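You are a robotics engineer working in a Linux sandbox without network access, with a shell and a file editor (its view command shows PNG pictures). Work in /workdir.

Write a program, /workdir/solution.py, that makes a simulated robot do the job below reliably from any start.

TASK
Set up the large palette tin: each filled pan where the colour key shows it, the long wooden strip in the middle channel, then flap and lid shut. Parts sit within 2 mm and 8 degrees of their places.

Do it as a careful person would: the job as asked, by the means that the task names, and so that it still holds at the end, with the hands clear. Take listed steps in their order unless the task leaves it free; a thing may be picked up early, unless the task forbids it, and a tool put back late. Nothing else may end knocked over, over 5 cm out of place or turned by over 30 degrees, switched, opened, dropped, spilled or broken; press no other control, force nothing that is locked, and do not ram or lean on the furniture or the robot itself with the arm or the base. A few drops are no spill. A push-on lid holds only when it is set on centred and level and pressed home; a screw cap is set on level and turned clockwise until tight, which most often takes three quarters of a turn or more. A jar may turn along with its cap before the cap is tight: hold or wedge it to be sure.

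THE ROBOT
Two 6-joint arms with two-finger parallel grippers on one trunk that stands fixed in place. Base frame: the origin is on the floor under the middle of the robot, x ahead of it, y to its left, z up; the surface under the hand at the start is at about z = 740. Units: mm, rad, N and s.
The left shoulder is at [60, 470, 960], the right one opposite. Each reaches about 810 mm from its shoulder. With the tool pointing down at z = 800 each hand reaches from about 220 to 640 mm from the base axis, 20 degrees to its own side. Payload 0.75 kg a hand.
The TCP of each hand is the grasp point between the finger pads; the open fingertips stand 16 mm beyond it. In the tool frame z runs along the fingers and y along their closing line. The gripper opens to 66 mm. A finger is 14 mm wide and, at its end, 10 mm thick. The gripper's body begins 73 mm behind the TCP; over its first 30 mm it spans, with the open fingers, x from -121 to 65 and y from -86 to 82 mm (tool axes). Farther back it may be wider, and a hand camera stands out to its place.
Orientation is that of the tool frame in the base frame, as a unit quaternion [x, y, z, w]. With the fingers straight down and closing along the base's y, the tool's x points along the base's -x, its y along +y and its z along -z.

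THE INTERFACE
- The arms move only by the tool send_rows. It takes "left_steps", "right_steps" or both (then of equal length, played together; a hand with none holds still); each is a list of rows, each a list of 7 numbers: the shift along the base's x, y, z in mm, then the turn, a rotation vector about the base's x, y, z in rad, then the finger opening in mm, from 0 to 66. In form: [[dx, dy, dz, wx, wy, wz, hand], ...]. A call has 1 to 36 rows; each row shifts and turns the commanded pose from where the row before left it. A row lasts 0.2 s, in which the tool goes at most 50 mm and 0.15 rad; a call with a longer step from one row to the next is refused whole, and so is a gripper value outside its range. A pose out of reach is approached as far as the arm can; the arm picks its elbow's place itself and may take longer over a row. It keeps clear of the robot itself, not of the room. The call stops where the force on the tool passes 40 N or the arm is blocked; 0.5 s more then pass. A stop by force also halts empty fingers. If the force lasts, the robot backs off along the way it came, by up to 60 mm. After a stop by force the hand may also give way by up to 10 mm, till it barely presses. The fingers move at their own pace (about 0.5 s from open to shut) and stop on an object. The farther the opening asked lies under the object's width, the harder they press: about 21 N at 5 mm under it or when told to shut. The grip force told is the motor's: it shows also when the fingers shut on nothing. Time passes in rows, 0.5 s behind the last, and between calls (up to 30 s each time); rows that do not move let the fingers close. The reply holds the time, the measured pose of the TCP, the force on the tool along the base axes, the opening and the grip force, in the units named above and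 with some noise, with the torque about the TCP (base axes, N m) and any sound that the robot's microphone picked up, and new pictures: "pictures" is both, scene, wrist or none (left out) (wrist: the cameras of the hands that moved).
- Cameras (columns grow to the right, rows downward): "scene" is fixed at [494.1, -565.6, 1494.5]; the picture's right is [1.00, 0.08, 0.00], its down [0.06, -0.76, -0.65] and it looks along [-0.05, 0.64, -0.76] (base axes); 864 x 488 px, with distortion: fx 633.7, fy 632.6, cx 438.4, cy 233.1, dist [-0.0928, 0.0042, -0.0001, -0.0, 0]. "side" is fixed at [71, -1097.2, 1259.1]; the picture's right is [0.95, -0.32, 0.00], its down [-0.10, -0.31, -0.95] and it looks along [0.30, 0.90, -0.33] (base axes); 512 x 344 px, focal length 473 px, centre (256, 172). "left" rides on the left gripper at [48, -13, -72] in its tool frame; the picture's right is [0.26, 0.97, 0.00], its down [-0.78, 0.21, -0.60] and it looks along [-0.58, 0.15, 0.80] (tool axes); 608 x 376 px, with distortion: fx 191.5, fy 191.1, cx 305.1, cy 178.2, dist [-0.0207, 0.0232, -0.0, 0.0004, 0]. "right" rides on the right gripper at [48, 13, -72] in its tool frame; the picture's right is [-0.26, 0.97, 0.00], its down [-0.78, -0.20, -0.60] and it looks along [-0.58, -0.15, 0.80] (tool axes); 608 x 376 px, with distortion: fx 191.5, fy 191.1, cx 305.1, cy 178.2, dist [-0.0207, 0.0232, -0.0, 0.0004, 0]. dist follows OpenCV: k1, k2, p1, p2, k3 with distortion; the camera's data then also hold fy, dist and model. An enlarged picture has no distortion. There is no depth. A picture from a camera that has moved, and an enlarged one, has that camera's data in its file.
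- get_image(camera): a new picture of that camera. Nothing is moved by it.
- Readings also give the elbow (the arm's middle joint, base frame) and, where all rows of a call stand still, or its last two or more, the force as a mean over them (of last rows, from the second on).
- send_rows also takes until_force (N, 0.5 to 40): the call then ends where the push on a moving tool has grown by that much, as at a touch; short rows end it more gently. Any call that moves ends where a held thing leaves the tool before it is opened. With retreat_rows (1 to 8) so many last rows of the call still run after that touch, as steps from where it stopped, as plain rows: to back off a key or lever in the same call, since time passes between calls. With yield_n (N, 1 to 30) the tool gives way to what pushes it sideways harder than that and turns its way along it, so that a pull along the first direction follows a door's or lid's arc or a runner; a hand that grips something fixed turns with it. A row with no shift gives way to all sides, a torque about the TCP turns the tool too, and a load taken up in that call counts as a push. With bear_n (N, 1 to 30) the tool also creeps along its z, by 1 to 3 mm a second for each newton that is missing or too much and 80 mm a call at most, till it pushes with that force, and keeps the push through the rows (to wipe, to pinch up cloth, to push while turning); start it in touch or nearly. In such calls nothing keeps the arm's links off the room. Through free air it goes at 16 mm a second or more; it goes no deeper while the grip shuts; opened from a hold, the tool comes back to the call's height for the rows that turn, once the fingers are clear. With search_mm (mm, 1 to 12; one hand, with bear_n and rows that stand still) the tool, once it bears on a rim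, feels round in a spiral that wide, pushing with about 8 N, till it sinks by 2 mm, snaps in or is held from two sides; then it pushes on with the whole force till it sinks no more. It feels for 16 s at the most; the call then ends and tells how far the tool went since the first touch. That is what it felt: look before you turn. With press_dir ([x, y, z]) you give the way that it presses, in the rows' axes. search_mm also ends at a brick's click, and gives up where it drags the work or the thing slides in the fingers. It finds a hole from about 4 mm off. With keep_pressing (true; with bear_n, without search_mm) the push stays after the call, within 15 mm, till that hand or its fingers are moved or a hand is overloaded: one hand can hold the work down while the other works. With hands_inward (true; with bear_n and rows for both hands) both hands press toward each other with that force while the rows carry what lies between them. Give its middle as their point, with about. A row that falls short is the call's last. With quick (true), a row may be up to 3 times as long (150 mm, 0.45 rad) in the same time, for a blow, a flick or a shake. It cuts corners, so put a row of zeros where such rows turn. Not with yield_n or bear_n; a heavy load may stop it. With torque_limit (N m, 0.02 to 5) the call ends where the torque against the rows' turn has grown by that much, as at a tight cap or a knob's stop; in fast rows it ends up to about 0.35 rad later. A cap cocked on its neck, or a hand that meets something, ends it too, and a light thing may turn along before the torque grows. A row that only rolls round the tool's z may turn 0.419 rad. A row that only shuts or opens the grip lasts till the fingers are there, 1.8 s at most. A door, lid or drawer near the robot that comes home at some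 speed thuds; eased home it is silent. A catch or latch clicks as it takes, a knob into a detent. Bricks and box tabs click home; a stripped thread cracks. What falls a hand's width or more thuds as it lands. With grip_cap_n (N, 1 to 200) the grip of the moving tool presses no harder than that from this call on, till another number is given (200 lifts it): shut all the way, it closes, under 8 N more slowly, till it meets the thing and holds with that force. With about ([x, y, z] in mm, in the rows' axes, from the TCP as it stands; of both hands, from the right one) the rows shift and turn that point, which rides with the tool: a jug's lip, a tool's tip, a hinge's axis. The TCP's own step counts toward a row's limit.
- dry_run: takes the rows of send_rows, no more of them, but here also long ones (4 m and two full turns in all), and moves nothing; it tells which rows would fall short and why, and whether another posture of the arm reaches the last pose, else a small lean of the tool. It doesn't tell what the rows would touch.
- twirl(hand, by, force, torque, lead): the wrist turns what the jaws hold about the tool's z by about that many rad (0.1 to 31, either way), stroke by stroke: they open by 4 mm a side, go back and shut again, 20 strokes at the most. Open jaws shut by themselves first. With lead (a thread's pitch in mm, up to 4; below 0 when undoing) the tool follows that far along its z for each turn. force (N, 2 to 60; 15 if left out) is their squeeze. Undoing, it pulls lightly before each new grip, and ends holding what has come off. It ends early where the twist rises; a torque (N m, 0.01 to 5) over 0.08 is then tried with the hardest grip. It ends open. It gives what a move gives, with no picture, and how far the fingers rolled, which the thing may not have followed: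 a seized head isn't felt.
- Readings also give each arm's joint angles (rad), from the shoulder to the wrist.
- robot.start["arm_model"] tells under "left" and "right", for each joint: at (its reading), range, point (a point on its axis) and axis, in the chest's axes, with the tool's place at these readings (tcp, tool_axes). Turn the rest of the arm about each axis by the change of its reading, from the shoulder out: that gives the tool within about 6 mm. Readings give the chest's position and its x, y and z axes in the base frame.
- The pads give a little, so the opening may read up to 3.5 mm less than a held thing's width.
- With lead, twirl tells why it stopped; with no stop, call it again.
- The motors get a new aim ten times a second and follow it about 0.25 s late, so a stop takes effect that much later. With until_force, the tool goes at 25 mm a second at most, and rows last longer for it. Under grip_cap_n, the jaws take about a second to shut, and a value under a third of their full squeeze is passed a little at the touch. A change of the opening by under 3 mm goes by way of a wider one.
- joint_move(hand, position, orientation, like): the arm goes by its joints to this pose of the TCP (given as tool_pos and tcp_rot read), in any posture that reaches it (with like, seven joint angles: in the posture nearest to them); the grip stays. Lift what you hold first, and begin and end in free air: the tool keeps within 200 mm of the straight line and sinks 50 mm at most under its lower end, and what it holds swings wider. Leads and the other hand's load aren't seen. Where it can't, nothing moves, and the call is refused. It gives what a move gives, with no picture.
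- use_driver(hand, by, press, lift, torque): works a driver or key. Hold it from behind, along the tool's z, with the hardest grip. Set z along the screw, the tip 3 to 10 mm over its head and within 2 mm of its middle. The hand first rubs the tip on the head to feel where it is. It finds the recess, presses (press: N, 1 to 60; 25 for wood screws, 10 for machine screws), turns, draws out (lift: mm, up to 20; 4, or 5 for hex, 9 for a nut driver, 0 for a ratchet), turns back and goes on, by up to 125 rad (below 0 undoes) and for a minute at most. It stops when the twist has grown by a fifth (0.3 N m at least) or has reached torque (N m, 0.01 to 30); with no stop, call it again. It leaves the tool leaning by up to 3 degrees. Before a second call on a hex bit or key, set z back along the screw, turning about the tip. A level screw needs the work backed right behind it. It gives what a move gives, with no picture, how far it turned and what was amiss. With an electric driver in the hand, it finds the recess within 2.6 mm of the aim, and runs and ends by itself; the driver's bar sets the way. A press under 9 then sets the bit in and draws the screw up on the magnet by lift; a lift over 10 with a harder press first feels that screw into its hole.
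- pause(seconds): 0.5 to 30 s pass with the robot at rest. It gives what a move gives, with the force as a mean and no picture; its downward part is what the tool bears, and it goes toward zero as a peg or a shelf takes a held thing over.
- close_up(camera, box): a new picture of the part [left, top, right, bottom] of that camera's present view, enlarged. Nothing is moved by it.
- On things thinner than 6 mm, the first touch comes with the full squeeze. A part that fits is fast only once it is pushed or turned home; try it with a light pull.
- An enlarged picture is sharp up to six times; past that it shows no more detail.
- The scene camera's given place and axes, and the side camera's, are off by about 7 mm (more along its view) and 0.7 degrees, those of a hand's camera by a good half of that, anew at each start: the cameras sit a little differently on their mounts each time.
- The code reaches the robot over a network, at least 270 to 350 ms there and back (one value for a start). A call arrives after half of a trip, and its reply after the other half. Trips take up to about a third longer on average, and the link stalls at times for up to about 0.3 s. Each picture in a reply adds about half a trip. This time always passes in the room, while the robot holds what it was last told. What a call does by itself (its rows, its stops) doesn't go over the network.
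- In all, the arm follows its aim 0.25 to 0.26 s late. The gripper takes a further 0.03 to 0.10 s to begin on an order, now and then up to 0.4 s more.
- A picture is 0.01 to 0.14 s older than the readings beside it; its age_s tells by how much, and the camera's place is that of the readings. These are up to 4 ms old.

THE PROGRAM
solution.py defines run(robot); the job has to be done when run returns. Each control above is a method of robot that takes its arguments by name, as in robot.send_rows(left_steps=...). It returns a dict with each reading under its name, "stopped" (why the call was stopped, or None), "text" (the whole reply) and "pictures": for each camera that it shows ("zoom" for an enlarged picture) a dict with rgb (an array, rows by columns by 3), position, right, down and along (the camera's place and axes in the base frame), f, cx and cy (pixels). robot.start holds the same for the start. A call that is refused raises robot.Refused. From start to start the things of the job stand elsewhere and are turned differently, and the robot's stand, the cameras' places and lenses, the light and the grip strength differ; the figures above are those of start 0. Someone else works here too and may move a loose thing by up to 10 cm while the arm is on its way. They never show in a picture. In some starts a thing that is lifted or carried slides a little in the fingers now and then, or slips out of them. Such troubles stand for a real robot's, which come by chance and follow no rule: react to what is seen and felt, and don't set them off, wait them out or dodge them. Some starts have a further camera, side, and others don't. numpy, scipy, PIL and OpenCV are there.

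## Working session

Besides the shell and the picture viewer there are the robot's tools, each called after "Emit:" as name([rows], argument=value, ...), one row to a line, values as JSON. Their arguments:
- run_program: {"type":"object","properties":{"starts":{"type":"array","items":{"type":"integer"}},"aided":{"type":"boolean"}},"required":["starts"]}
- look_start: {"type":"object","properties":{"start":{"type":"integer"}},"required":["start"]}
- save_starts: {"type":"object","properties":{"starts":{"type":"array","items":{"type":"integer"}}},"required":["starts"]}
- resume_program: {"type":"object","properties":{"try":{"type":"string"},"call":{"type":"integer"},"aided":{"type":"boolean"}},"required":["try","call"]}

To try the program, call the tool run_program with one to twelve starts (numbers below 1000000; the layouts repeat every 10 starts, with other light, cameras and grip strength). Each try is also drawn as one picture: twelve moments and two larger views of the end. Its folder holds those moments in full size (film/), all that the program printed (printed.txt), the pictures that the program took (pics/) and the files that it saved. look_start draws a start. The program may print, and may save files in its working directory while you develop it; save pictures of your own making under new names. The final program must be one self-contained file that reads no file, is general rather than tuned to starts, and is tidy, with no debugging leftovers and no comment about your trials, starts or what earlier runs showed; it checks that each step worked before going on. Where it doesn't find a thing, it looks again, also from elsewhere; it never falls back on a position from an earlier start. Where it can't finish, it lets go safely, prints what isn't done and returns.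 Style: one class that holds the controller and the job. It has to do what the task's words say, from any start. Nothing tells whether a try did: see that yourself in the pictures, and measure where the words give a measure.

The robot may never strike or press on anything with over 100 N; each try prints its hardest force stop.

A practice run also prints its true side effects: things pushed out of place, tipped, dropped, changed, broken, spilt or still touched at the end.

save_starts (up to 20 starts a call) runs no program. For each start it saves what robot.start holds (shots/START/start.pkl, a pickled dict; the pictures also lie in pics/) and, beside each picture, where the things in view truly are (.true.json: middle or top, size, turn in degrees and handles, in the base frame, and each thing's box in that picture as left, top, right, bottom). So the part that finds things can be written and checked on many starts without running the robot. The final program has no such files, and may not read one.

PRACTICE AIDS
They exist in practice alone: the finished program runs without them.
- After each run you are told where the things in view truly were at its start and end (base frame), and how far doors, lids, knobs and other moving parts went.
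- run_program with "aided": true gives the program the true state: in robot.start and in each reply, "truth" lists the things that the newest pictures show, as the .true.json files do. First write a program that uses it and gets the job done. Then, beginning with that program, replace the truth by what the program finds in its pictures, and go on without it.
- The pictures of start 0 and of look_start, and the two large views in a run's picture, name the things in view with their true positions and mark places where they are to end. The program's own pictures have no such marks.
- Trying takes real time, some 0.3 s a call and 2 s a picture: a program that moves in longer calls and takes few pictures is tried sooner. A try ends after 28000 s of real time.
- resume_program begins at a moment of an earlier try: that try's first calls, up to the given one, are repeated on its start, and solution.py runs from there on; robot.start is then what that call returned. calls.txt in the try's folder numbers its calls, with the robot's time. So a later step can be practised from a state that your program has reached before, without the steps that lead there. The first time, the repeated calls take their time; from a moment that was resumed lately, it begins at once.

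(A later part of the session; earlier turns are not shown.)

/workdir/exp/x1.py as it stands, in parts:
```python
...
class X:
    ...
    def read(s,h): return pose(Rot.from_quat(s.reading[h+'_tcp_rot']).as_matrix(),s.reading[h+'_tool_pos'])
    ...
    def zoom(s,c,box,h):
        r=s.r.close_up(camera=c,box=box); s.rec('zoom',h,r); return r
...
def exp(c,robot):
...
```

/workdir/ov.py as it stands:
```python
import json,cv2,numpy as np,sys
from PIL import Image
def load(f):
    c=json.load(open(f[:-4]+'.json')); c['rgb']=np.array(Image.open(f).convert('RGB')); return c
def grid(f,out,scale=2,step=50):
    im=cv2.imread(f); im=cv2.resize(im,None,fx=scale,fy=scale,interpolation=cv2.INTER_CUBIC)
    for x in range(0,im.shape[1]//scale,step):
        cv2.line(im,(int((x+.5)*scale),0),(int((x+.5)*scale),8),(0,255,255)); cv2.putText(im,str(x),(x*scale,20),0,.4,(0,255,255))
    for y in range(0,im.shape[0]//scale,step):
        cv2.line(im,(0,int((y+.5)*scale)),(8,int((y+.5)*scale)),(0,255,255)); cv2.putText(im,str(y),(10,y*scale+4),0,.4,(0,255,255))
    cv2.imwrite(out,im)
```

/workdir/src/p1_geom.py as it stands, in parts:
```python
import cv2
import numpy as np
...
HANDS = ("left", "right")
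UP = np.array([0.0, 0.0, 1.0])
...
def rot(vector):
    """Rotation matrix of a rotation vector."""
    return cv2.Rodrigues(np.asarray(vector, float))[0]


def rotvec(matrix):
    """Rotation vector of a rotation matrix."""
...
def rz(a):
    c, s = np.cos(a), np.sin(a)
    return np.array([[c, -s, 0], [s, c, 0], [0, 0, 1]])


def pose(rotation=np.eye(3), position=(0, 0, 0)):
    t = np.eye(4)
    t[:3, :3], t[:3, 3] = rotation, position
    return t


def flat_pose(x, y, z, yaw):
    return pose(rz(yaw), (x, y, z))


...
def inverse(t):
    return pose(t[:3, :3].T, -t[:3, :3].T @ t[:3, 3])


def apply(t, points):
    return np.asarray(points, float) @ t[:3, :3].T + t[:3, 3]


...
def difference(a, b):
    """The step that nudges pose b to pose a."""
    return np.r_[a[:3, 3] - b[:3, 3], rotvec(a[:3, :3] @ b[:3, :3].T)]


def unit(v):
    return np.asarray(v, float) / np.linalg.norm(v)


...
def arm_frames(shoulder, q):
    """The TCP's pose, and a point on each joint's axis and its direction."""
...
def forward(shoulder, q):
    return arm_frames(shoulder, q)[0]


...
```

View /workdir/my/m.png

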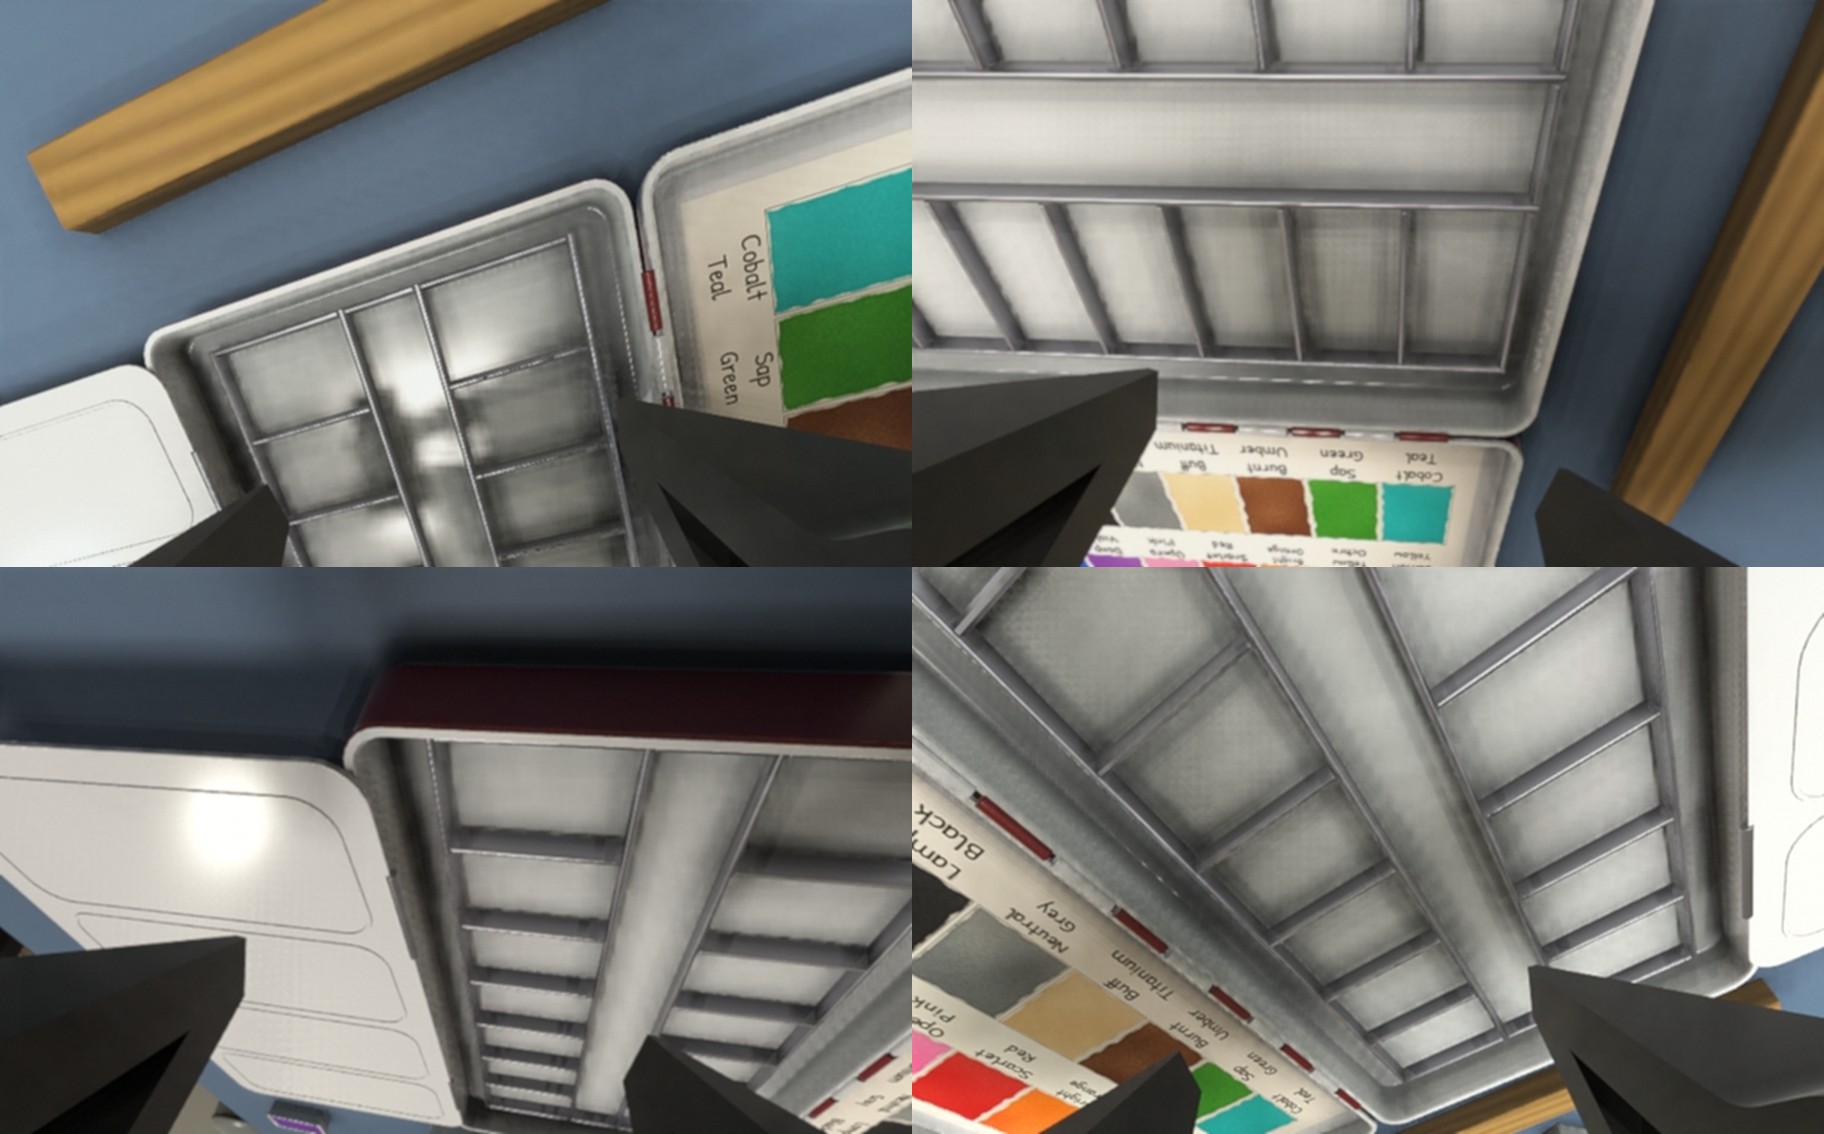

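```bash
cd /workdir; cat > src/p2_edges.py <<'EOF'


def make_view(picture):
    """An enlarged (distortion-free) picture, prepared for measuring."""
    rgb = np.asarray(picture["rgb"], np.float32)
    soft = cv2.GaussianBlur(rgb, (0, 0), 0.7)
    return SimpleNamespace(rgb=rgb, grey=soft.mean(axis=2), pale=soft.min(axis=2), f=picture["f"],
                           centre=np.array([picture["cx"], picture["cy"]]) - 0.5,
                           free=np.ones(rgb.shape[:2], np.uint8))


def project(view, points):
    """Pixels of points given in the camera's frame."""
    return view.f * points[..., :2] / np.maximum(points[..., 2:], 1.0) + view.centre


def sample(image, pixels, nearest=False):
    """Values of an image at pixels (rows x columns x 2); zero outside it."""
    return cv2.remap(image, pixels.astype(np.float32), None, cv2.INTER_NEAREST if nearest else cv2.INTER_LINEAR)


def rounded_rectangle(half_x, half_y, radius, z, step, x=0.0):
    """Rows of point, tangent and inward direction round a level outline."""
    rows = []
    for side in range(4):
        a, b = (half_x, half_y) if side % 2 == 0 else (half_y, half_x)
        count = max(1, round(2 * (b - radius) / step))
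        part = [(a, s * (b - radius), 0.0) for s in (np.arange(count) * 2 + 1) / count - 1]
        count = round(radius * np.pi / 2 / step)
        part += [(a - radius + radius * np.cos(t), b - radius + radius * np.sin(t), t)
                 for t in (np.arange(count) + 0.5) * np.pi / 2 / max(count, 1)]
        for u, v, t in part:
            outward = rz(side * np.pi / 2 + t)
            rows.append([rz(side * np.pi / 2) @ (u, v, z) + (x, 0, 0), outward[:, 1], -outward[:, 0]])
    return np.array(rows)


def segment(start, end, bright, step):
    """Rows of point, tangent and direction of the brighter side along a straight edge."""
    start, end = np.asarray(start, float), np.asarray(end, float)
    count = max(1, round(np.linalg.norm(end - start) / step))
    rows = np.empty((count, 3, 3))
    rows[:, 0] = start + np.outer((np.arange(count) + 0.5) / count, end - start)
    rows[:, 1], rows[:, 2] = unit(end - start), bright
    return rows


def placed(t, edges):
    out = edges @ t[:3, :3].T
    out[:, 0] += t[:3, 3]
    return out


def hidden(points, eye, boxes):
    """Which points lie behind one of the boxes (pose, low corner, high corner), seen from the eye."""
    out = np.zeros(len(points), bool)
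    for t, low, high in boxes:
        back = inverse(t)
        start = apply(back, eye)
        ray = apply(back, points) - start
        ray[np.abs(ray) < 1e-9] = 1e-9
        a, b = (low - start) / ray, (high - start) / ray
        enter, leave = np.minimum(a, b).max(axis=1), np.maximum(a, b).min(axis=1)
        out |= (enter < leave) & (enter < 0.999) & (leave > 0)
    return out


def edge_slopes(view, edges, reach, channel):
    """For edges in the camera's frame: which are in view, their pixels, normals and the slope across each."""
    points = edges[:, 0]
    pixels = project(view, points)
    along = project(view, points + 0.1 * edges[:, 1]) - pixels
    along /= np.linalg.norm(along, axis=1, keepdims=True) + 1e-9
    normal = along[:, ::-1] * (1, -1)
    normal *= np.sign(np.sum(normal * (project(view, points + 0.1 * edges[:, 2]) - pixels), axis=1, keepdims=True))
    offsets = np.arange(-reach - 2, reach + 3)
    line = pixels[:, None] + normal[:, None] * offsets[:, None]
    usable = (points[:, 2] > 20) & sample(view.free, line, nearest=True).all(axis=1)
    image = getattr(view, channel)
    values = sum(sample(image, line + k * along[:, None]) for k in (-2, 0, 2)) / 3
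    slopes = (values[:, 2:] - values[:, :-2]) / (values[:, 2:] + values[:, :-2] + 40)
    return usable, pixels, normal, slopes


def match_edges(view, edges, reach, channel):
    """The picture's edge nearest to each model edge: pixel, normal and weight (zero where there is none)."""
    usable, pixels, normal, slopes = edge_slopes(view, edges, reach, channel)
    middle = slopes[:, 1:-1]
    offsets = np.arange(-reach, reach + 1)
    peaks = (middle >= slopes[:, :-2]) & (middle > slopes[:, 2:]) & (middle > 0.012)
    merit = np.where(peaks, np.sqrt(np.abs(middle)), 0) * np.exp(-0.5 * (offsets / (0.8 * reach)) ** 2)
    best, row = merit.argmax(axis=1), np.arange(len(edges))
    before, peak, after = slopes[row, best], slopes[row, best + 1], slopes[row, best + 2]
    shift = offsets[best] + 0.5 * (before - after) / np.minimum(before - 2 * peak + after, -1e-6)
    weight = np.where(usable & (merit[row, best] > 0), np.minimum(peak / 0.08, 1.0), 0)
    return usable, pixels + normal * np.where(weight > 0, shift, 0)[:, None], normal, weight


def fit_pose(views, edges_from, guess, spread, reaches, channel="grey"):
    """Refine an object's pose in the camera's frame on its edges.

    edges_from(eye) gives the edges that show from an eye in the object's frame. spread is the doubt in the
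    guess (mm and rad, object's axes); reaches are the search widths of the passes (mm).
    """
    t, prior = guess, np.diag(1 / np.asarray(spread, float) ** 2)
    for reach_mm in reaches:
        edges = edges_from(inverse(t)[:3, 3])
        seen, terms = 0, []
        for view in views:
            moved = placed(t, edges)
            inside = (np.abs(project(view, moved[:, 0]) - view.size / 2) < view.size / 2).all(axis=1)
            if inside.sum() < 3:
                continue
            reach = int(np.clip(round(reach_mm * view.f / np.median(moved[inside, 0, 2])), 2, 40))
            usable, pixels, normal, weight = match_edges(view, moved[inside], reach, channel)
            seen += usable.sum()
            keep = weight > 0
            terms.append((view, edges[inside][keep, 0], pixels[keep], normal[keep], weight[keep], reach))
        information, agreeing = prior, 0
        for _ in range(4):
            offset = np.r_[(t[:3, 3] - guess[:3, 3]) @ guess[:3, :3], rotvec(guess[:3, :3].T @ t[:3, :3])]
            information, pull, agreeing = prior.copy(), -prior @ offset, 0
            for view, points, pixels, normal, weight, reach in terms:
                p = apply(t, points)
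                miss = np.sum((pixels - project(view, p)) * normal, axis=1)
                across = np.c_[normal, -np.sum(normal * p[:, :2], axis=1) / p[:, 2]] * view.f / p[:, 2:] @ t[:3, :3]
                jacobian = np.c_[across, np.cross(points, across)]
                w = weight / (1 + (miss / (0.3 * reach)) ** 2) ** 2 / max(0.3 * reach, 1.0) ** 2
                information += jacobian.T @ (jacobian * w[:, None])
                pull += jacobian.T @ (w * miss)
                agreeing += np.sum(np.abs(miss) < max(1.2, 0.25 * reach))
            step = np.linalg.solve(information, pull)
            t = t @ pose(rot(step[3:]), step[:3])
    return SimpleNamespace(pose=t, share=agreeing / max(seen, 1), count=agreeing,
                           doubt=np.sqrt(np.diag(np.linalg.inv(information))), information=information - prior)
EOF
sed -i 's/^import cv2$/from types import SimpleNamespace\n\nimport cv2/' src/p1_geom.py
sed -i 's/free=np.ones(rgb.shape\[:2\], np.uint8))/size=np.array(rgb.shape[1::-1]), free=np.ones(rgb.shape[:2], np.uint8))/' src/p2_edges.py
cat > dev1.py <<'EOF'
import pickle,glob,json,sys
for f in ('p1_geom','p2_edges'): exec(open(f'/workdir/src/{f}.py').read())
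from ov import load
np.set_printoptions(precision=2,suppress=True,linewidth=170)
def campose(p):
    R=np.array([p['right'],p['down'],p['along']]).T; u,_,v=np.linalg.svd(R); return pose(u@v,p['position'])
def dataset(d):
    L=pickle.load(open(d+'/log.pkl','rb')); Z=[x for x in L if x['tag']=='zoom']; F=sorted(glob.glob(d+'/pics/*zoom.png'))
    assert len(Z)==len(F),(len(Z),len(F))
    for z,f in zip(Z,F):
        p=load(f); z['view']=make_view(p); z['cam']=campose(p); z['file']=f
    return Z
def draw(view,edges_cam,scale=2,col=(0,255,0),im=None):
    if im is None: im=cv2.resize(view.rgb[...,::-1].astype(np.uint8),None,fx=scale,fy=scale,interpolation=cv2.INTER_CUBIC)
    P=edges_cam[:,0] if edges_cam.ndim==3 else edges_cam
    for u in project(view,P[P[:,2]>10]):
        if abs(u).max()<3000: cv2.circle(im,tuple(int(round(x)) for x in ((u+.5)*scale-.5)*16),16,col,-1,cv2.LINE_AA,4)
    return im
def tile(ims,cols,out='my/m.png'):
    h=max(i.shape[0] for i in ims); w=max(i.shape[1] for i in ims)
    W=np.zeros((h*((len(ims)+cols-1)//cols),w*cols,3),np.uint8)
    for k,i in enumerate(ims): W[k//cols*h:k//cols*h+i.shape[0],k%cols*w:k%cols*w+i.shape[1]]=i
    cv2.imwrite(out,W)
G=dict(rim_x=52,rim_y=82.7,rim_r=8,rim_z=16,rim_w=1.8,pitch=21.5,r0=9.25,r1=40.6,th=1.4,floor=1.5,rib_z=6,rail_z=7,
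       flap_x=-145,flap_y=80,flap_r=8,flap_z=17,lid_x0=54,lid_x1=158,lid_y=82.7,lid_z=16,lid_r=8,foot=0.)
def ridge(a,b,top,eye,g,step):
    a,b=np.array([*a,0.]),np.array([*b,0.]); r=g['th']/2
    side=np.cross(unit(b-a),UP); lat=(eye-a)@side
    if lat<0: side,lat=-side,-lat
    v=unit([lat,eye[2]-top]); n=-side*v[1]+UP*v[0]
    c=UP*(top-r)+n*r; f=side*(r+g['foot'])+UP*g['floor']
    return segment(a+c,b+c,n,step),segment(a+f,b+f,side,step)
def tin_parts(eye,g,step=3.):
    P={}
    e=rounded_rectangle(g['rim_x'],g['rim_y'],g['rim_r'],g['rim_z'],step); P['rim']=e[abs(e[:,2,1])>.6]
    e=rounded_rectangle(g['rim_x']-g['rim_w'],g['rim_y']-g['rim_w'],g['rim_r']-g['rim_w'],g['rim_z'],step); e[:,2]*=-1; P['rim_in']=e[(e[:,0,0]>-46)]
    e=rounded_rectangle((-49-g['flap_x'])/2,g['flap_y'],g['flap_r'],g['flap_z'],step,(-49+g['flap_x'])/2); P['flap']=e[e[:,0,0]<-58]
    e=rounded_rectangle((g['lid_x1']-g['lid_x0'])/2,g['lid_y'],g['lid_r'],g['lid_z'],step,(g['lid_x1']+g['lid_x0'])/2); P['lid']=e[e[:,2,0]<.8]
    A=[];B=[];C=[];D=[];L=3.5*g['pitch']
    for s in (-1,1):
        for k in range(8):
            y=(k-3.5)*g['pitch']; a,b=ridge((s*(g['r0']+2),y),(s*(g['r1']-2),y),g['rib_z'],eye,g,step); A.append(a);B.append(b)
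        for x in (g['r0'],g['r1']):
            for k in range(7):
                y=(k-3)*g['pitch']; a,b=ridge((s*x,y-8),(s*x,y+8),g['rail_z'],eye,g,step); C.append(a);D.append(b)
    P['rib_top'],P['rib_foot'],P['rail_top'],P['rail_foot']=[np.concatenate(x) for x in (A,B,C,D)]
    return P
I4=np.eye(4)
WALLS=[(I4,np.array(l,float),np.array(h,float)) for l,h in (((-52,80,0),(52,83,16)),((-52,-83,0),(52,-80,16)),((49.5,-83,0),(53,83,16)),((-145,-83,0),(-47.5,83,17.5)))]
def tin_edges(eye,g=G,names=None,step=3.):
    P=tin_parts(eye,g,step); out=[]
    for k,e in P.items():
        if names and k not in names: continue
        if k[:3] in('rib','rai'): e=e[~hidden(e[:,0],eye,WALLS)]
        out.append(e)
    return np.concatenate(out)
def mask_fingers(view):
    dark=(cv2.GaussianBlur(view.rgb.max(2),(0,0),1.5)<62).astype(np.uint8); dark[:200]=0
    dark=cv2.morphologyEx(dark,cv2.MORPH_OPEN,np.ones((9,9)))
    n,l=cv2.connectedComponents(dark); keep=np.isin(l,[k for k in np.unique(l[-3]) if k]).astype(np.uint8)
    view.free=1-cv2.dilate(keep,np.ones((7,7)))
TIN0=flat_pose(434,-51,740,np.radians(1))
EOF
cat > t1.py <<'EOF'
exec(open('dev1.py').read())
Z=dataset('data/d12')[:-1]
ims=[];rng=np.random.default_rng(0)
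for i,z in enumerate(Z):
    mask_fingers(z['view'])
    if z['cam'][2,3]<930: continue
    g0=inverse(z['cam'])@TIN0; best=None
    for dx in (-12,0,12):
      for dy in (-12,0,12):
        f=fit_pose([z['view']],lambda e:tin_edges(e,names=('rim','flap','lid'),step=5),g0@pose(position=(dx,dy,0)),[15,15,15,.06,.06,.06],[12,8,5,3,2])
        f=fit_pose([z['view']],lambda e:tin_edges(e,step=5),f.pose,[5,5,5,.05,.05,.05],[3,2,1])
        if best is None or f.count>best.count: best=f
    z['fit']=best; true=TIN0@inverse(best.pose); d=difference(true,z['cam'])
    print(i,z['hand'],z['cam'][:3,3],'share %.2f'%best.share,best.count,d[:3],np.degrees(d[3:]),flush=True)
    if len(ims)<6 and i%3==0: ims.append(draw(z['view'],placed(best.pose,tin_edges(inverse(best.pose)[:3,3],step=5)),1.5))
tile(ims,2)
pickle.dump({i:z['fit'] for i,z in enumerate(Z) if 'fit' in z},open('data/f12a.pkl','wb'))
EOF
time python3 t1.py
```

```text
0 right [416.2 -72.8 977.8] share 0.72 339 [19.16 -7.9  -0.24] [ 0.06  3.43 -0.95]
2 right [ 402.4 -113.8 1033.7] share 0.80 404 [ 9.51 -7.15 -0.24] [-0.64  1.87 -0.8 ]
21 right [ 342.4 -146.1  938.1] share 0.73 371 [-1.28 -5.46  1.29] [-0.67  2.11 -0.91]
23 right [ 306.3  -88.4 1016.3] share 0.79 411 [3.19 1.35 6.1 ] [-1.35  3.49 -0.53]
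27 right [ 273.  -124.6  999. ] share 0.81 401 [-0.27  1.05 -1.27] [-0.75  2.27 -1.12]
28 right [ 271.8   35.9 1009.3] share 0.80 426 [ 2.32 -2.04  2.61] [ 0.45  2.59 -0.4 ]
33 right [ 419.9  -17.2 1013.4] share 0.58 266 [16.93 -1.51  1.52] [ 1.33  3.31 -0.71]
43 left [437.9  28.6 974.5] share 0.76 289 [ 9.05  7.15 -3.93] [-1.37  4.22  1.41]
50 left [326.8  84.4 951.6] share 0.36 154 [-6.4  19.56 -5.61] [-2.84  1.67  2.78]
51 left [337.2  23.9 935.7] share 0.29 151 [-8.09 14.68 -8.2 ] [-1.91 -0.9   2.33]
56 left [362.1  93.5 943.4] share 0.41 220 [-0.26  9.75 -6.84] [-1.57  1.98  2.65]
62 left [416.7  57.2 946.9] share 0.34 177 [-2.28 11.66  4.51] [0.2  0.73 0.45]
67 left [494.7 176.2 992.4] share 0.79 445 [ 7.31 -0.86 -0.07] [-1.22  3.86  0.44]
real	0m16.748s
user	0m14.198s
sys	0m2.328s
```

View /workdir/my/m.png

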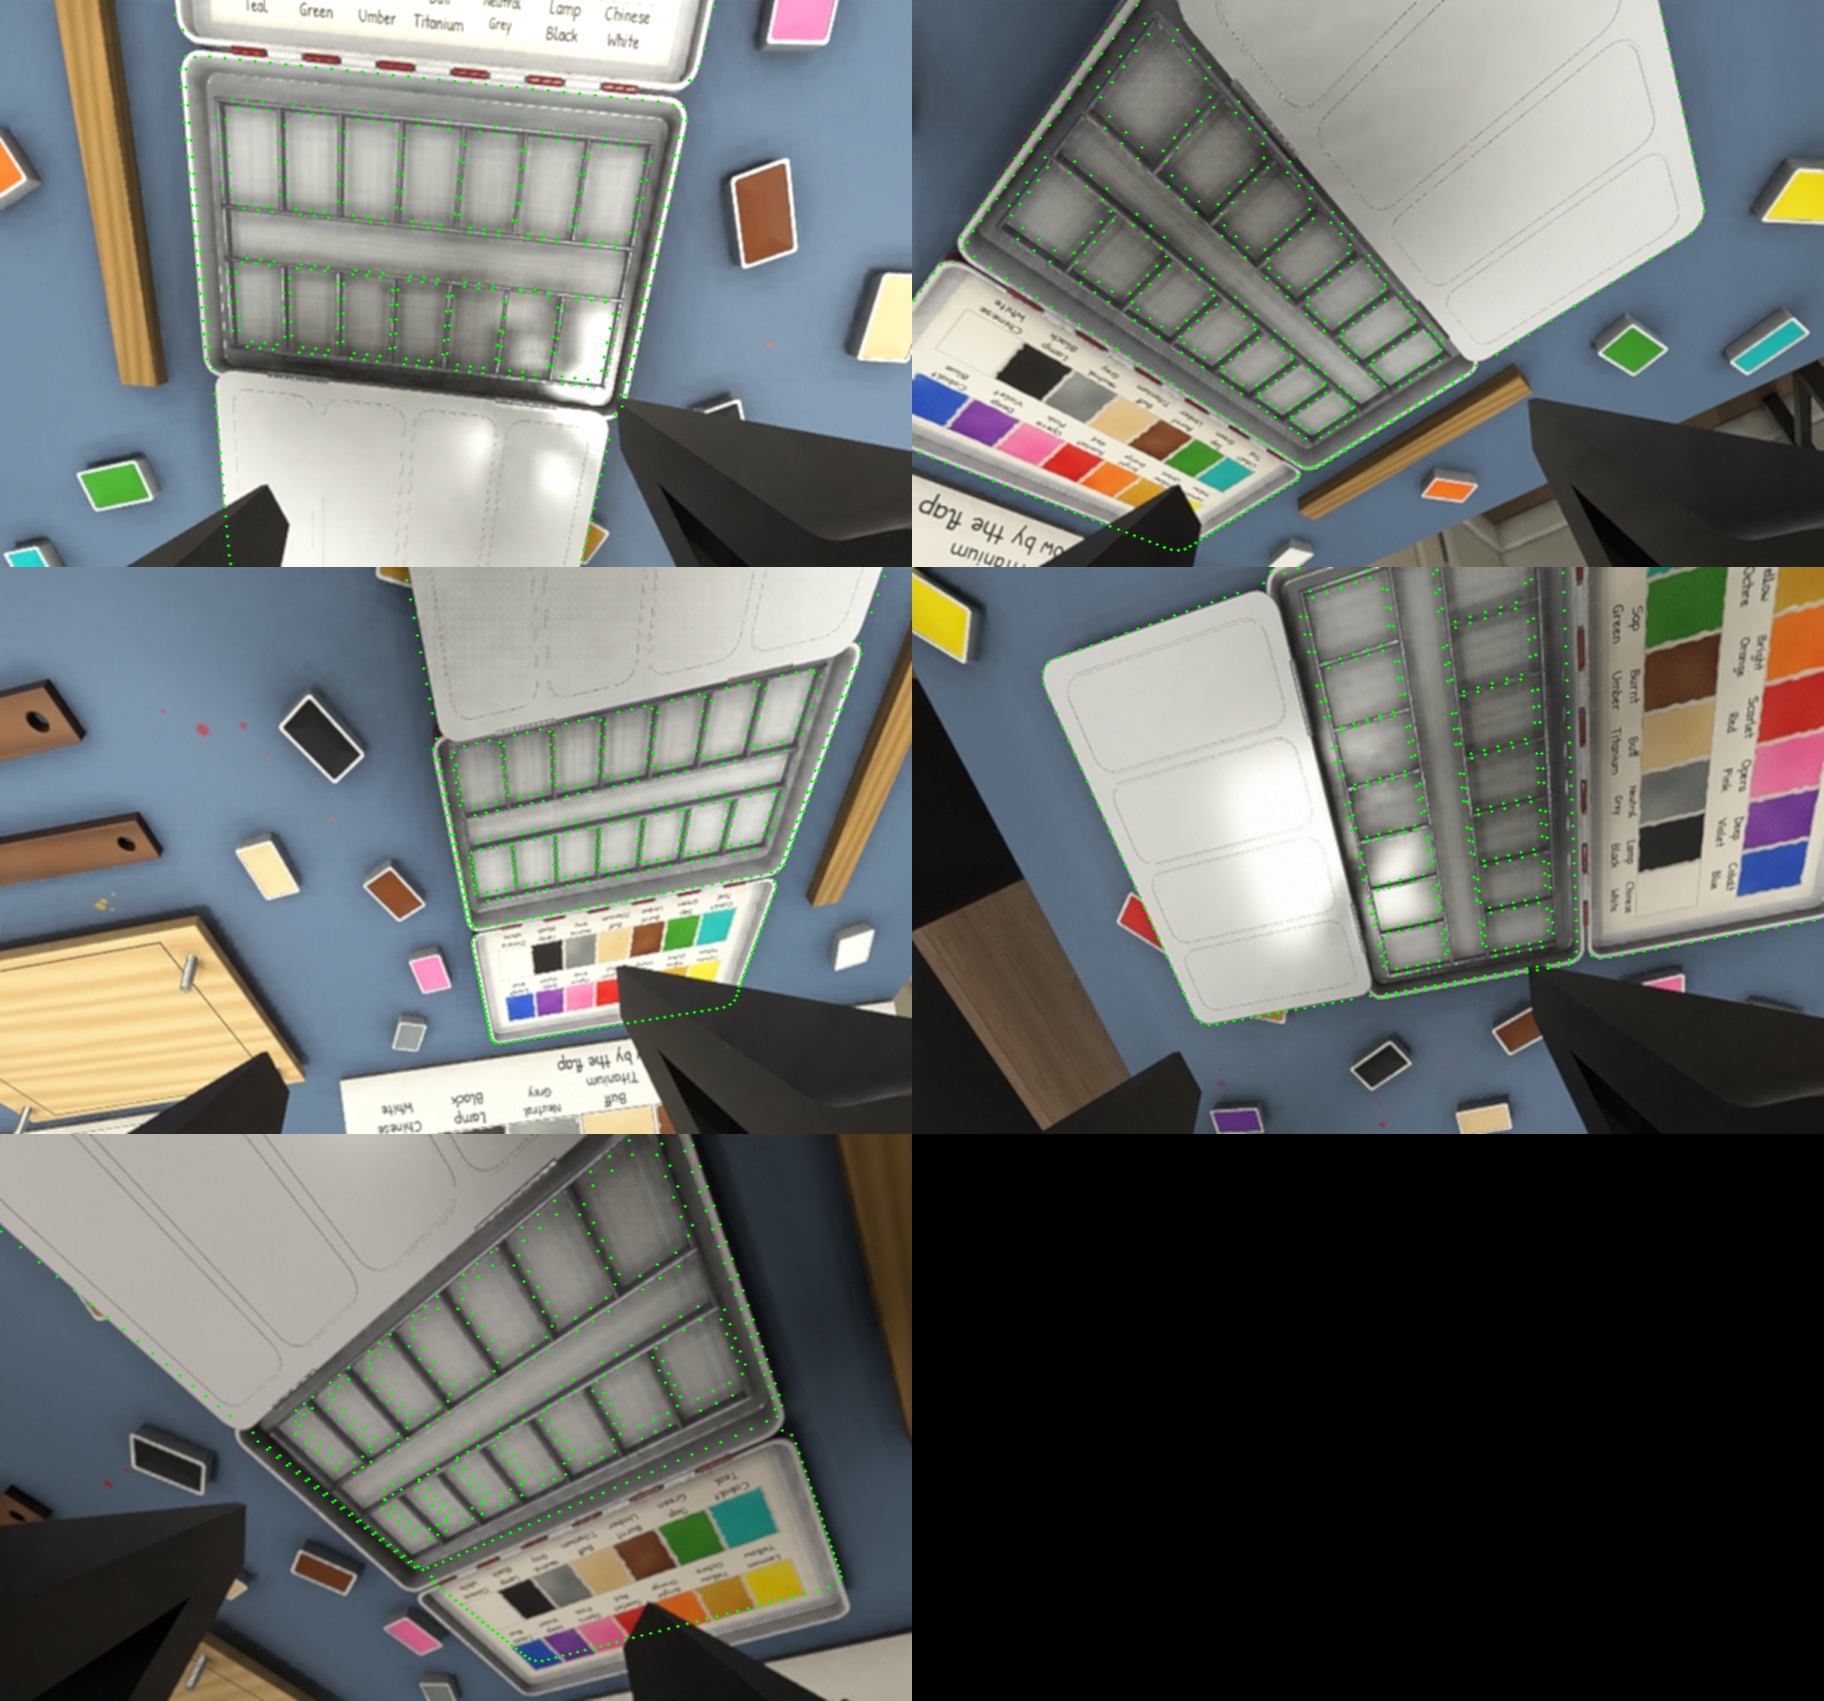

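```bash
cd /workdir; cat >> dev1.py <<'EOF'
def mount(h):
    s=1 if h=='right' else -1
    R=np.array([[-.2574*s,.9663,0],[-.775,-.2066*s,-.5973],[-.577,-.1532*s,.8021]]).T; u,_,v=np.linalg.svd(R)
    return pose(u@v,(48.4,13*s,-72.3))
def lever(sh,q,cx=-20,cz=90):
    t,p,a=arm_frames(sh,q)
    pts=[(p[1]+p[2])/2,(p[2]+p[3])/2,p[3]+t[:3,2]*cz+t[:3,0]*cx]; out=np.zeros(6)
    for c,n,m in zip(pts,[2,3,6],[.8,.7,1.]):
        out[:n]+=m*np.cross(c-p[:n],[0,0,-1]).__mul__(a[:n]).sum(1)
    return out/1000
def predict(z,x):
    q=z['q']; dq=x[:6]+x[6:12]*lever(z['sh'],q)+x[18:24]*z['dir']
    return forward(z['sh'],q+dq)@mount(z['hand'])@pose(rot(x[15:18]),x[12:15])
SIG=np.r_[[.02]*6,[1e-6,.05,.1,.3,.3,.3],[4]*3,[.007]*3,[.003]*6]
def fit_model(S,w=1.):
    def res(x):
        out=[x/SIG]
        for z in S:
            d=difference(TIN0@inverse(z['fit'].pose),predict(z,x)); out.append(d/np.r_[[1.]*3,[.005]*3]/w)
        return np.concatenate(out)
    return least_squares(res,np.zeros(24),x_scale=SIG,loss='soft_l1').x
EOF
cat > t2.py <<'EOF'
exec(open('dev1.py').read())
Z=dataset('data/d12')[:-1]
F=pickle.load(open('data/f12a.pkl','rb'))
for i,f in F.items():
    if f.share>.55: Z[i]['fit']=f
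for z in Z: mask_fingers(z['view'])
for rnd in range(3):
  for h in HANDS:
    x=fit_model([z for z in Z if z['hand']==h and 'fit' in z]); 
    for i,z in enumerate(Z):
        if z['hand']!=h or 'fit' in z: continue
        g0=inverse(predict(z,x))@TIN0; best=None
        for dx,dy in ((0,0),(6,0),(-6,0),(0,6),(0,-6)):
            f=fit_pose([z['view']],lambda e:tin_edges(e,step=4),g0@pose(position=(dx,dy,0)),[5,5,5,.03,.03,.03],[5,3,2,1.2,.8])
            if best is None or f.count>best.count: best=f
        if best.share>.5: z['fit']=best
    print(h,sum('fit' in z for z in Z if z['hand']==h),flush=True)
for h in HANDS:
    S=[z for z in Z if z['hand']==h and 'fit' in z]; x=fit_model(S)
    print(h,'off',x[:6]*1e3,'sag',x[6:12]*1e3,'mount',x[12:15],x[15:18]*1e3,'back',x[18:]*1e3)
    D=np.array([difference(TIN0@inverse(z['fit'].pose),predict(z,x)) for z in S]); D[:,3:]*=57.3
    print(D.std(0),np.median(abs(D),0)*1.48,np.array([z['fit'].share for z in S]))
pickle.dump({i:z['fit'] for i,z in enumerate(Z) if 'fit' in z},open('data/f12b.pkl','wb'))
EOF
time python3 t2.py
```

```text
left 32
right 31
left 36
right 33
left 36
right 33
left off [ 36.45  24.47 -34.71 -62.97  65.65   7.65] sag [ -0.     3.62 -27.37 -68.36  -2.42  59.17] mount [ 2.43 -0.13  4.12] [ 8.14 -0.57  0.28] back [-0.34  0.1  -1.02  0.2   0.66 -1.91]
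[1.35 4.94 1.99 0.93 0.5  0.35] [1.08 1.73 2.2  0.89 0.41 0.31] [0.62 0.61 0.6  0.52 0.67 0.58 0.61 0.76 0.69 0.56 0.56 0.56 0.6  0.62 0.56 0.67 0.68 0.53 0.69 0.58 0.53 0.61 0.81 0.74 0.62 0.66 0.68 0.75 0.63 0.62 0.65 0.79 0.67
 0.64 0.61 0.61]
right off [-16.08  24.62 -11.06  26.62  22.78 -10.67] sag [ -0.   -17.42  -1.99 -90.79 -50.25  17.  ] mount [ 1.51 -2.54 -6.17] [10.51 -0.27 -1.99] back [-0.62  0.44 -0.05  0.31 -2.04 -0.6 ]
[3.58 2.54 2.3  0.93 0.9  0.37] [2.31 2.89 2.06 0.94 0.5  0.21] [0.72 0.58 0.8  0.5  0.62 0.72 0.53 0.5  0.58 0.54 0.59 0.57 0.54 0.58 0.55 0.57 0.57 0.51 0.6  0.73 0.64 0.79 0.58 0.58 0.56 0.81 0.8  0.62 0.61 0.6  0.58 0.57 0.6 ]
real	0m52.718s
user	0m51.575s
sys	0m1.388s
```

```bash
cd /workdir; cat > t3.py <<'EOF'
exec(open('dev1.py').read())
Z=dataset('data/d12')[:-1]
F=pickle.load(open('data/f12b.pkl','rb'))
for i,f in F.items(): Z[i]['fit']=f
for z in Z: mask_fingers(z['view'])
S=[z for z in Z if 'fit' in z]
g=dict(G)
free=['rim_x','rim_r','rim_w','pitch','r0','r1','th','floor','rib_z','rail_z','flap_x','flap_y','flap_r','flap_z','lid_x0','lid_x1','lid_y','lid_z','lid_r','foot']
g['rim_y']=83.
def allp(eye,g):
    P=tin_parts(eye,g,4.); return np.concatenate(list(P.values())),np.concatenate([[k]*len(v) for k,v in P.items()])
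for it,rm in enumerate([2,2,1.5,1.2,1,1,.8,.8]):
    H=np.eye(len(free))*.01; b=np.zeros(len(free)); stats={}
    for z in S:
        v=z['view']
        z['fit']=fit_pose([v],lambda e:tin_edges(e,g,step=4),z['fit'].pose,[5,5,5,.05,.05,.05],[rm]); t=z['fit'].pose; eye=inverse(t)[:3,3]
        E,names=allp(eye,g); ok=np.array([n[:3] not in('rib','rai') for n in names])|~hidden(E[:,0],eye,WALLS)
        M=placed(t,E); reach=int(max(2,round(rm*v.f/np.linalg.norm(eye-[0,0,10]))))
        us,px,n,w=match_edges(v,M,reach,'grey'); w=w*ok
        miss=np.sum((px-project(v,M[:,0]))*n,1); p=M[:,0]
        across=np.c_[n,-np.sum(n*p[:,:2],1)/p[:,2]]*v.f/p[:,2:]@t[:3,:3]
        Jp=np.c_[across,np.cross(E[:,0],across)]; Jg=[]
        for k in free:
            g2=dict(g); g2[k]+=1e-4; E2,_=allp(eye,g2)
            Jg.append(np.sum((E2[:,0]-E[:,0])*across,1)/1e-4 if len(E2)==len(E) else np.zeros(len(E)))
        Jg=np.array(Jg).T; ww=w/(1+(miss/(.35*reach))**2)**2
        A=Jp.T@(Jp*ww[:,None])+1e-6*np.eye(6); B=Jp.T@(Jg*ww[:,None])
        H+=Jg.T@(Jg*ww[:,None])-B.T@np.linalg.solve(A,B); b+=Jg.T@(ww*miss)-B.T@np.linalg.solve(A,Jp.T@(ww*miss))
        for k in set(names):
            s=(names==k)&us&ok; stats.setdefault(k,[]).append(np.c_[miss[s]*p[s,2]/v.f,w[s]])
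    d=np.linalg.solve(H,b)*1.5
    for k,x in zip(free,d): g[k]+=x
    print({k:round(float(g[k]),2) for k in free},flush=True)
for k,s in stats.items():
    s=np.concatenate(s); m=s[:,1]>0; print(k,len(s),'found %.2f'%m.mean(),'med %.2f mad %.2f'%(np.median(s[m,0]),1.48*np.median(abs(s[m,0]-np.median(s[m,0])))),'w %.2f'%s[m,1].mean())
print(np.array([z['fit'].share for z in S]))
pickle.dump(({i:z['fit'] for i,z in enumerate(Z) if 'fit' in z},g),open('data/f12c.pkl','wb'))
W=sorted(S,key=lambda z:z['fit'].share)
tile([draw(z['view'],placed(z['fit'].pose,tin_edges(inverse(z['fit'].pose)[:3,3],g,step=4)),1.5) for z in (W[0],W[3],W[10],W[25])],2)
EOF
time python3 t3.py
```

```text
{'rim_x': 51.98, 'rim_r': 8.0, 'rim_w': 1.8, 'pitch': 21.53, 'r0': 9.09, 'r1': 40.69, 'th': 1.14, 'floor': 2.11, 'rib_z': 6.08, 'rail_z': 6.71, 'flap_x': -145.01, 'flap_y': 79.16, 'flap_r': 8.58, 'flap_z': 17.13, 'lid_x0': 53.52, 'lid_x1': 158.22, 'lid_y': 83.15, 'lid_z': 15.96, 'lid_r': 8.2, 'foot': 0.23}
{'rim_x': 51.95, 'rim_r': 8.0, 'rim_w': 1.82, 'pitch': 21.54, 'r0': 8.97, 'r1': 40.87, 'th': 0.82, 'floor': 2.44, 'rib_z': 6.23, 'rail_z': 6.38, 'flap_x': -144.96, 'flap_y': 78.63, 'flap_r': 8.65, 'flap_z': 17.49, 'lid_x0': 53.17, 'lid_x1': 158.35, 'lid_y': 83.28, 'lid_z': 15.74, 'lid_r': 8.32, 'foot': 0.45}
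{'rim_x': 51.92, 'rim_r': 8.0, 'rim_w': 1.84, 'pitch': 21.54, 'r0': 8.92, 'r1': 40.99, 'th': 0.61, 'floor': 2.59, 'rib_z': 6.3, 'rail_z': 6.15, 'flap_x': -144.94, 'flap_y': 78.53, 'flap_r': 8.76, 'flap_z': 17.55, 'lid_x0': 53.03, 'lid_x1': 158.38, 'lid_y': 83.28, 'lid_z': 15.72, 'lid_r': 8.35, 'foot': 0.61}
{'rim_x': 51.91, 'rim_r': 8.0, 'rim_w': 1.86, 'pitch': 21.53, 'r0': 8.87, 'r1': 41.08, 'th': 0.39, 'floor': 2.7, 'rib_z': 6.37, 'rail_z': 6.02, 'flap_x': -144.89, 'flap_y': 78.51, 'flap_r': 8.76, 'flap_z': 17.54, 'lid_x0': 52.98, 'lid_x1': 158.39, 'lid_y': 83.27, 'lid_z': 15.75, 'lid_r': 8.36, 'foot': 0.76}
{'rim_x': 51.9, 'rim_r': 8.0, 'rim_w': 1.88, 'pitch': 21.52, 'r0': 8.83, 'r1': 41.12, 'th': 0.14, 'floor': 2.77, 'rib_z': 6.44, 'rail_z': 6.05, 'flap_x': -144.86, 'flap_y': 78.5, 'flap_r': 8.75, 'flap_z': 17.52, 'lid_x0': 52.89, 'lid_x1': 158.41, 'lid_y': 83.27, 'lid_z': 15.78, 'lid_r': 8.46, 'foot': 0.93}
{'rim_x': 51.9, 'rim_r': 8.0, 'rim_w': 1.88, 'pitch': 21.52, 'r0': 8.8, 'r1': 41.15, 'th': -0.19, 'floor': 2.85, 'rib_z': 6.53, 'rail_z': 6.15, 'flap_x': -144.83, 'flap_y': 78.5, 'flap_r': 8.8, 'flap_z': 17.51, 'lid_x0': 52.89, 'lid_x1': 158.43, 'lid_y': 83.26, 'lid_z': 15.79, 'lid_r': 8.44, 'foot': 1.13}
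{'rim_x': 51.93, 'rim_r': 8.0, 'rim_w': 1.91, 'pitch': 21.52, 'r0': 8.78, 'r1': 41.15, 'th': -0.45, 'floor': 2.89, 'rib_z': 6.59, 'rail_z': 6.21, 'flap_x': -144.79, 'flap_y': 78.5, 'flap_r': 8.82, 'flap_z': 17.5, 'lid_x0': 52.91, 'lid_x1': 158.37, 'lid_y': 83.25, 'lid_z': 15.81, 'lid_r': 8.42, 'foot': 1.26}
{'rim_x': 51.96, 'rim_r': 8.0, 'rim_w': 1.92, 'pitch': 21.51, 'r0': 8.77, 'r1': 41.15, 'th': -0.65, 'floor': 2.9, 'rib_z': 6.63, 'rail_z': 6.28, 'flap_x': -144.78, 'flap_y': 78.5, 'flap_r': 8.8, 'flap_z': 17.51, 'lid_x0': 52.95, 'lid_x1': 158.34, 'lid_y': 83.24, 'lid_z': 15.83, 'lid_r': 8.36, 'foot': 1.35}
lid 855 found 0.92 med -0.01 mad 0.10 w 1.00
rim_in 3130 found 0.94 med -0.06 mad 0.30 w 0.91
rail_top 5640 found 0.88 med -0.02 mad 0.32 w 0.90
rib_top 5363 found 0.95 med -0.04 mad 0.32 w 0.95
rib_foot 5425 found 0.92 med 0.01 mad 0.17 w 0.95
rail_foot 5649 found 0.88 med -0.01 mad 0.19 w 0.89
rim 1683 found 0.95 med -0.07 mad 0.16 w 1.00
flap 1170 found 0.96 med -0.00 mad 0.07 w 1.00
[0.84 0.66 0.81 0.64 0.74 0.84 0.69 0.69 0.65 0.67 0.8  0.77 0.7  0.73 0.7  0.69 0.74 0.53 0.74 0.88 0.7  0.86 0.83 0.58 0.83 0.92 0.94 0.88 0.84 0.75 0.85 0.8  0.81
 0.56 0.81 0.89 0.79 0.88 0.85 0.89 0.9  0.94 0.8  0.51 0.65 0.82 0.67 0.68 0.84 0.66 0.54 0.64 0.8  0.61 0.84 0.9  0.66 0.86 0.77 0.84 0.84 0.63 0.66 0.67 0.91 0.67
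 0.79 0.61 0.87]
real	2m4.787s
user	2m3.592s
sys	0m1.256s
```

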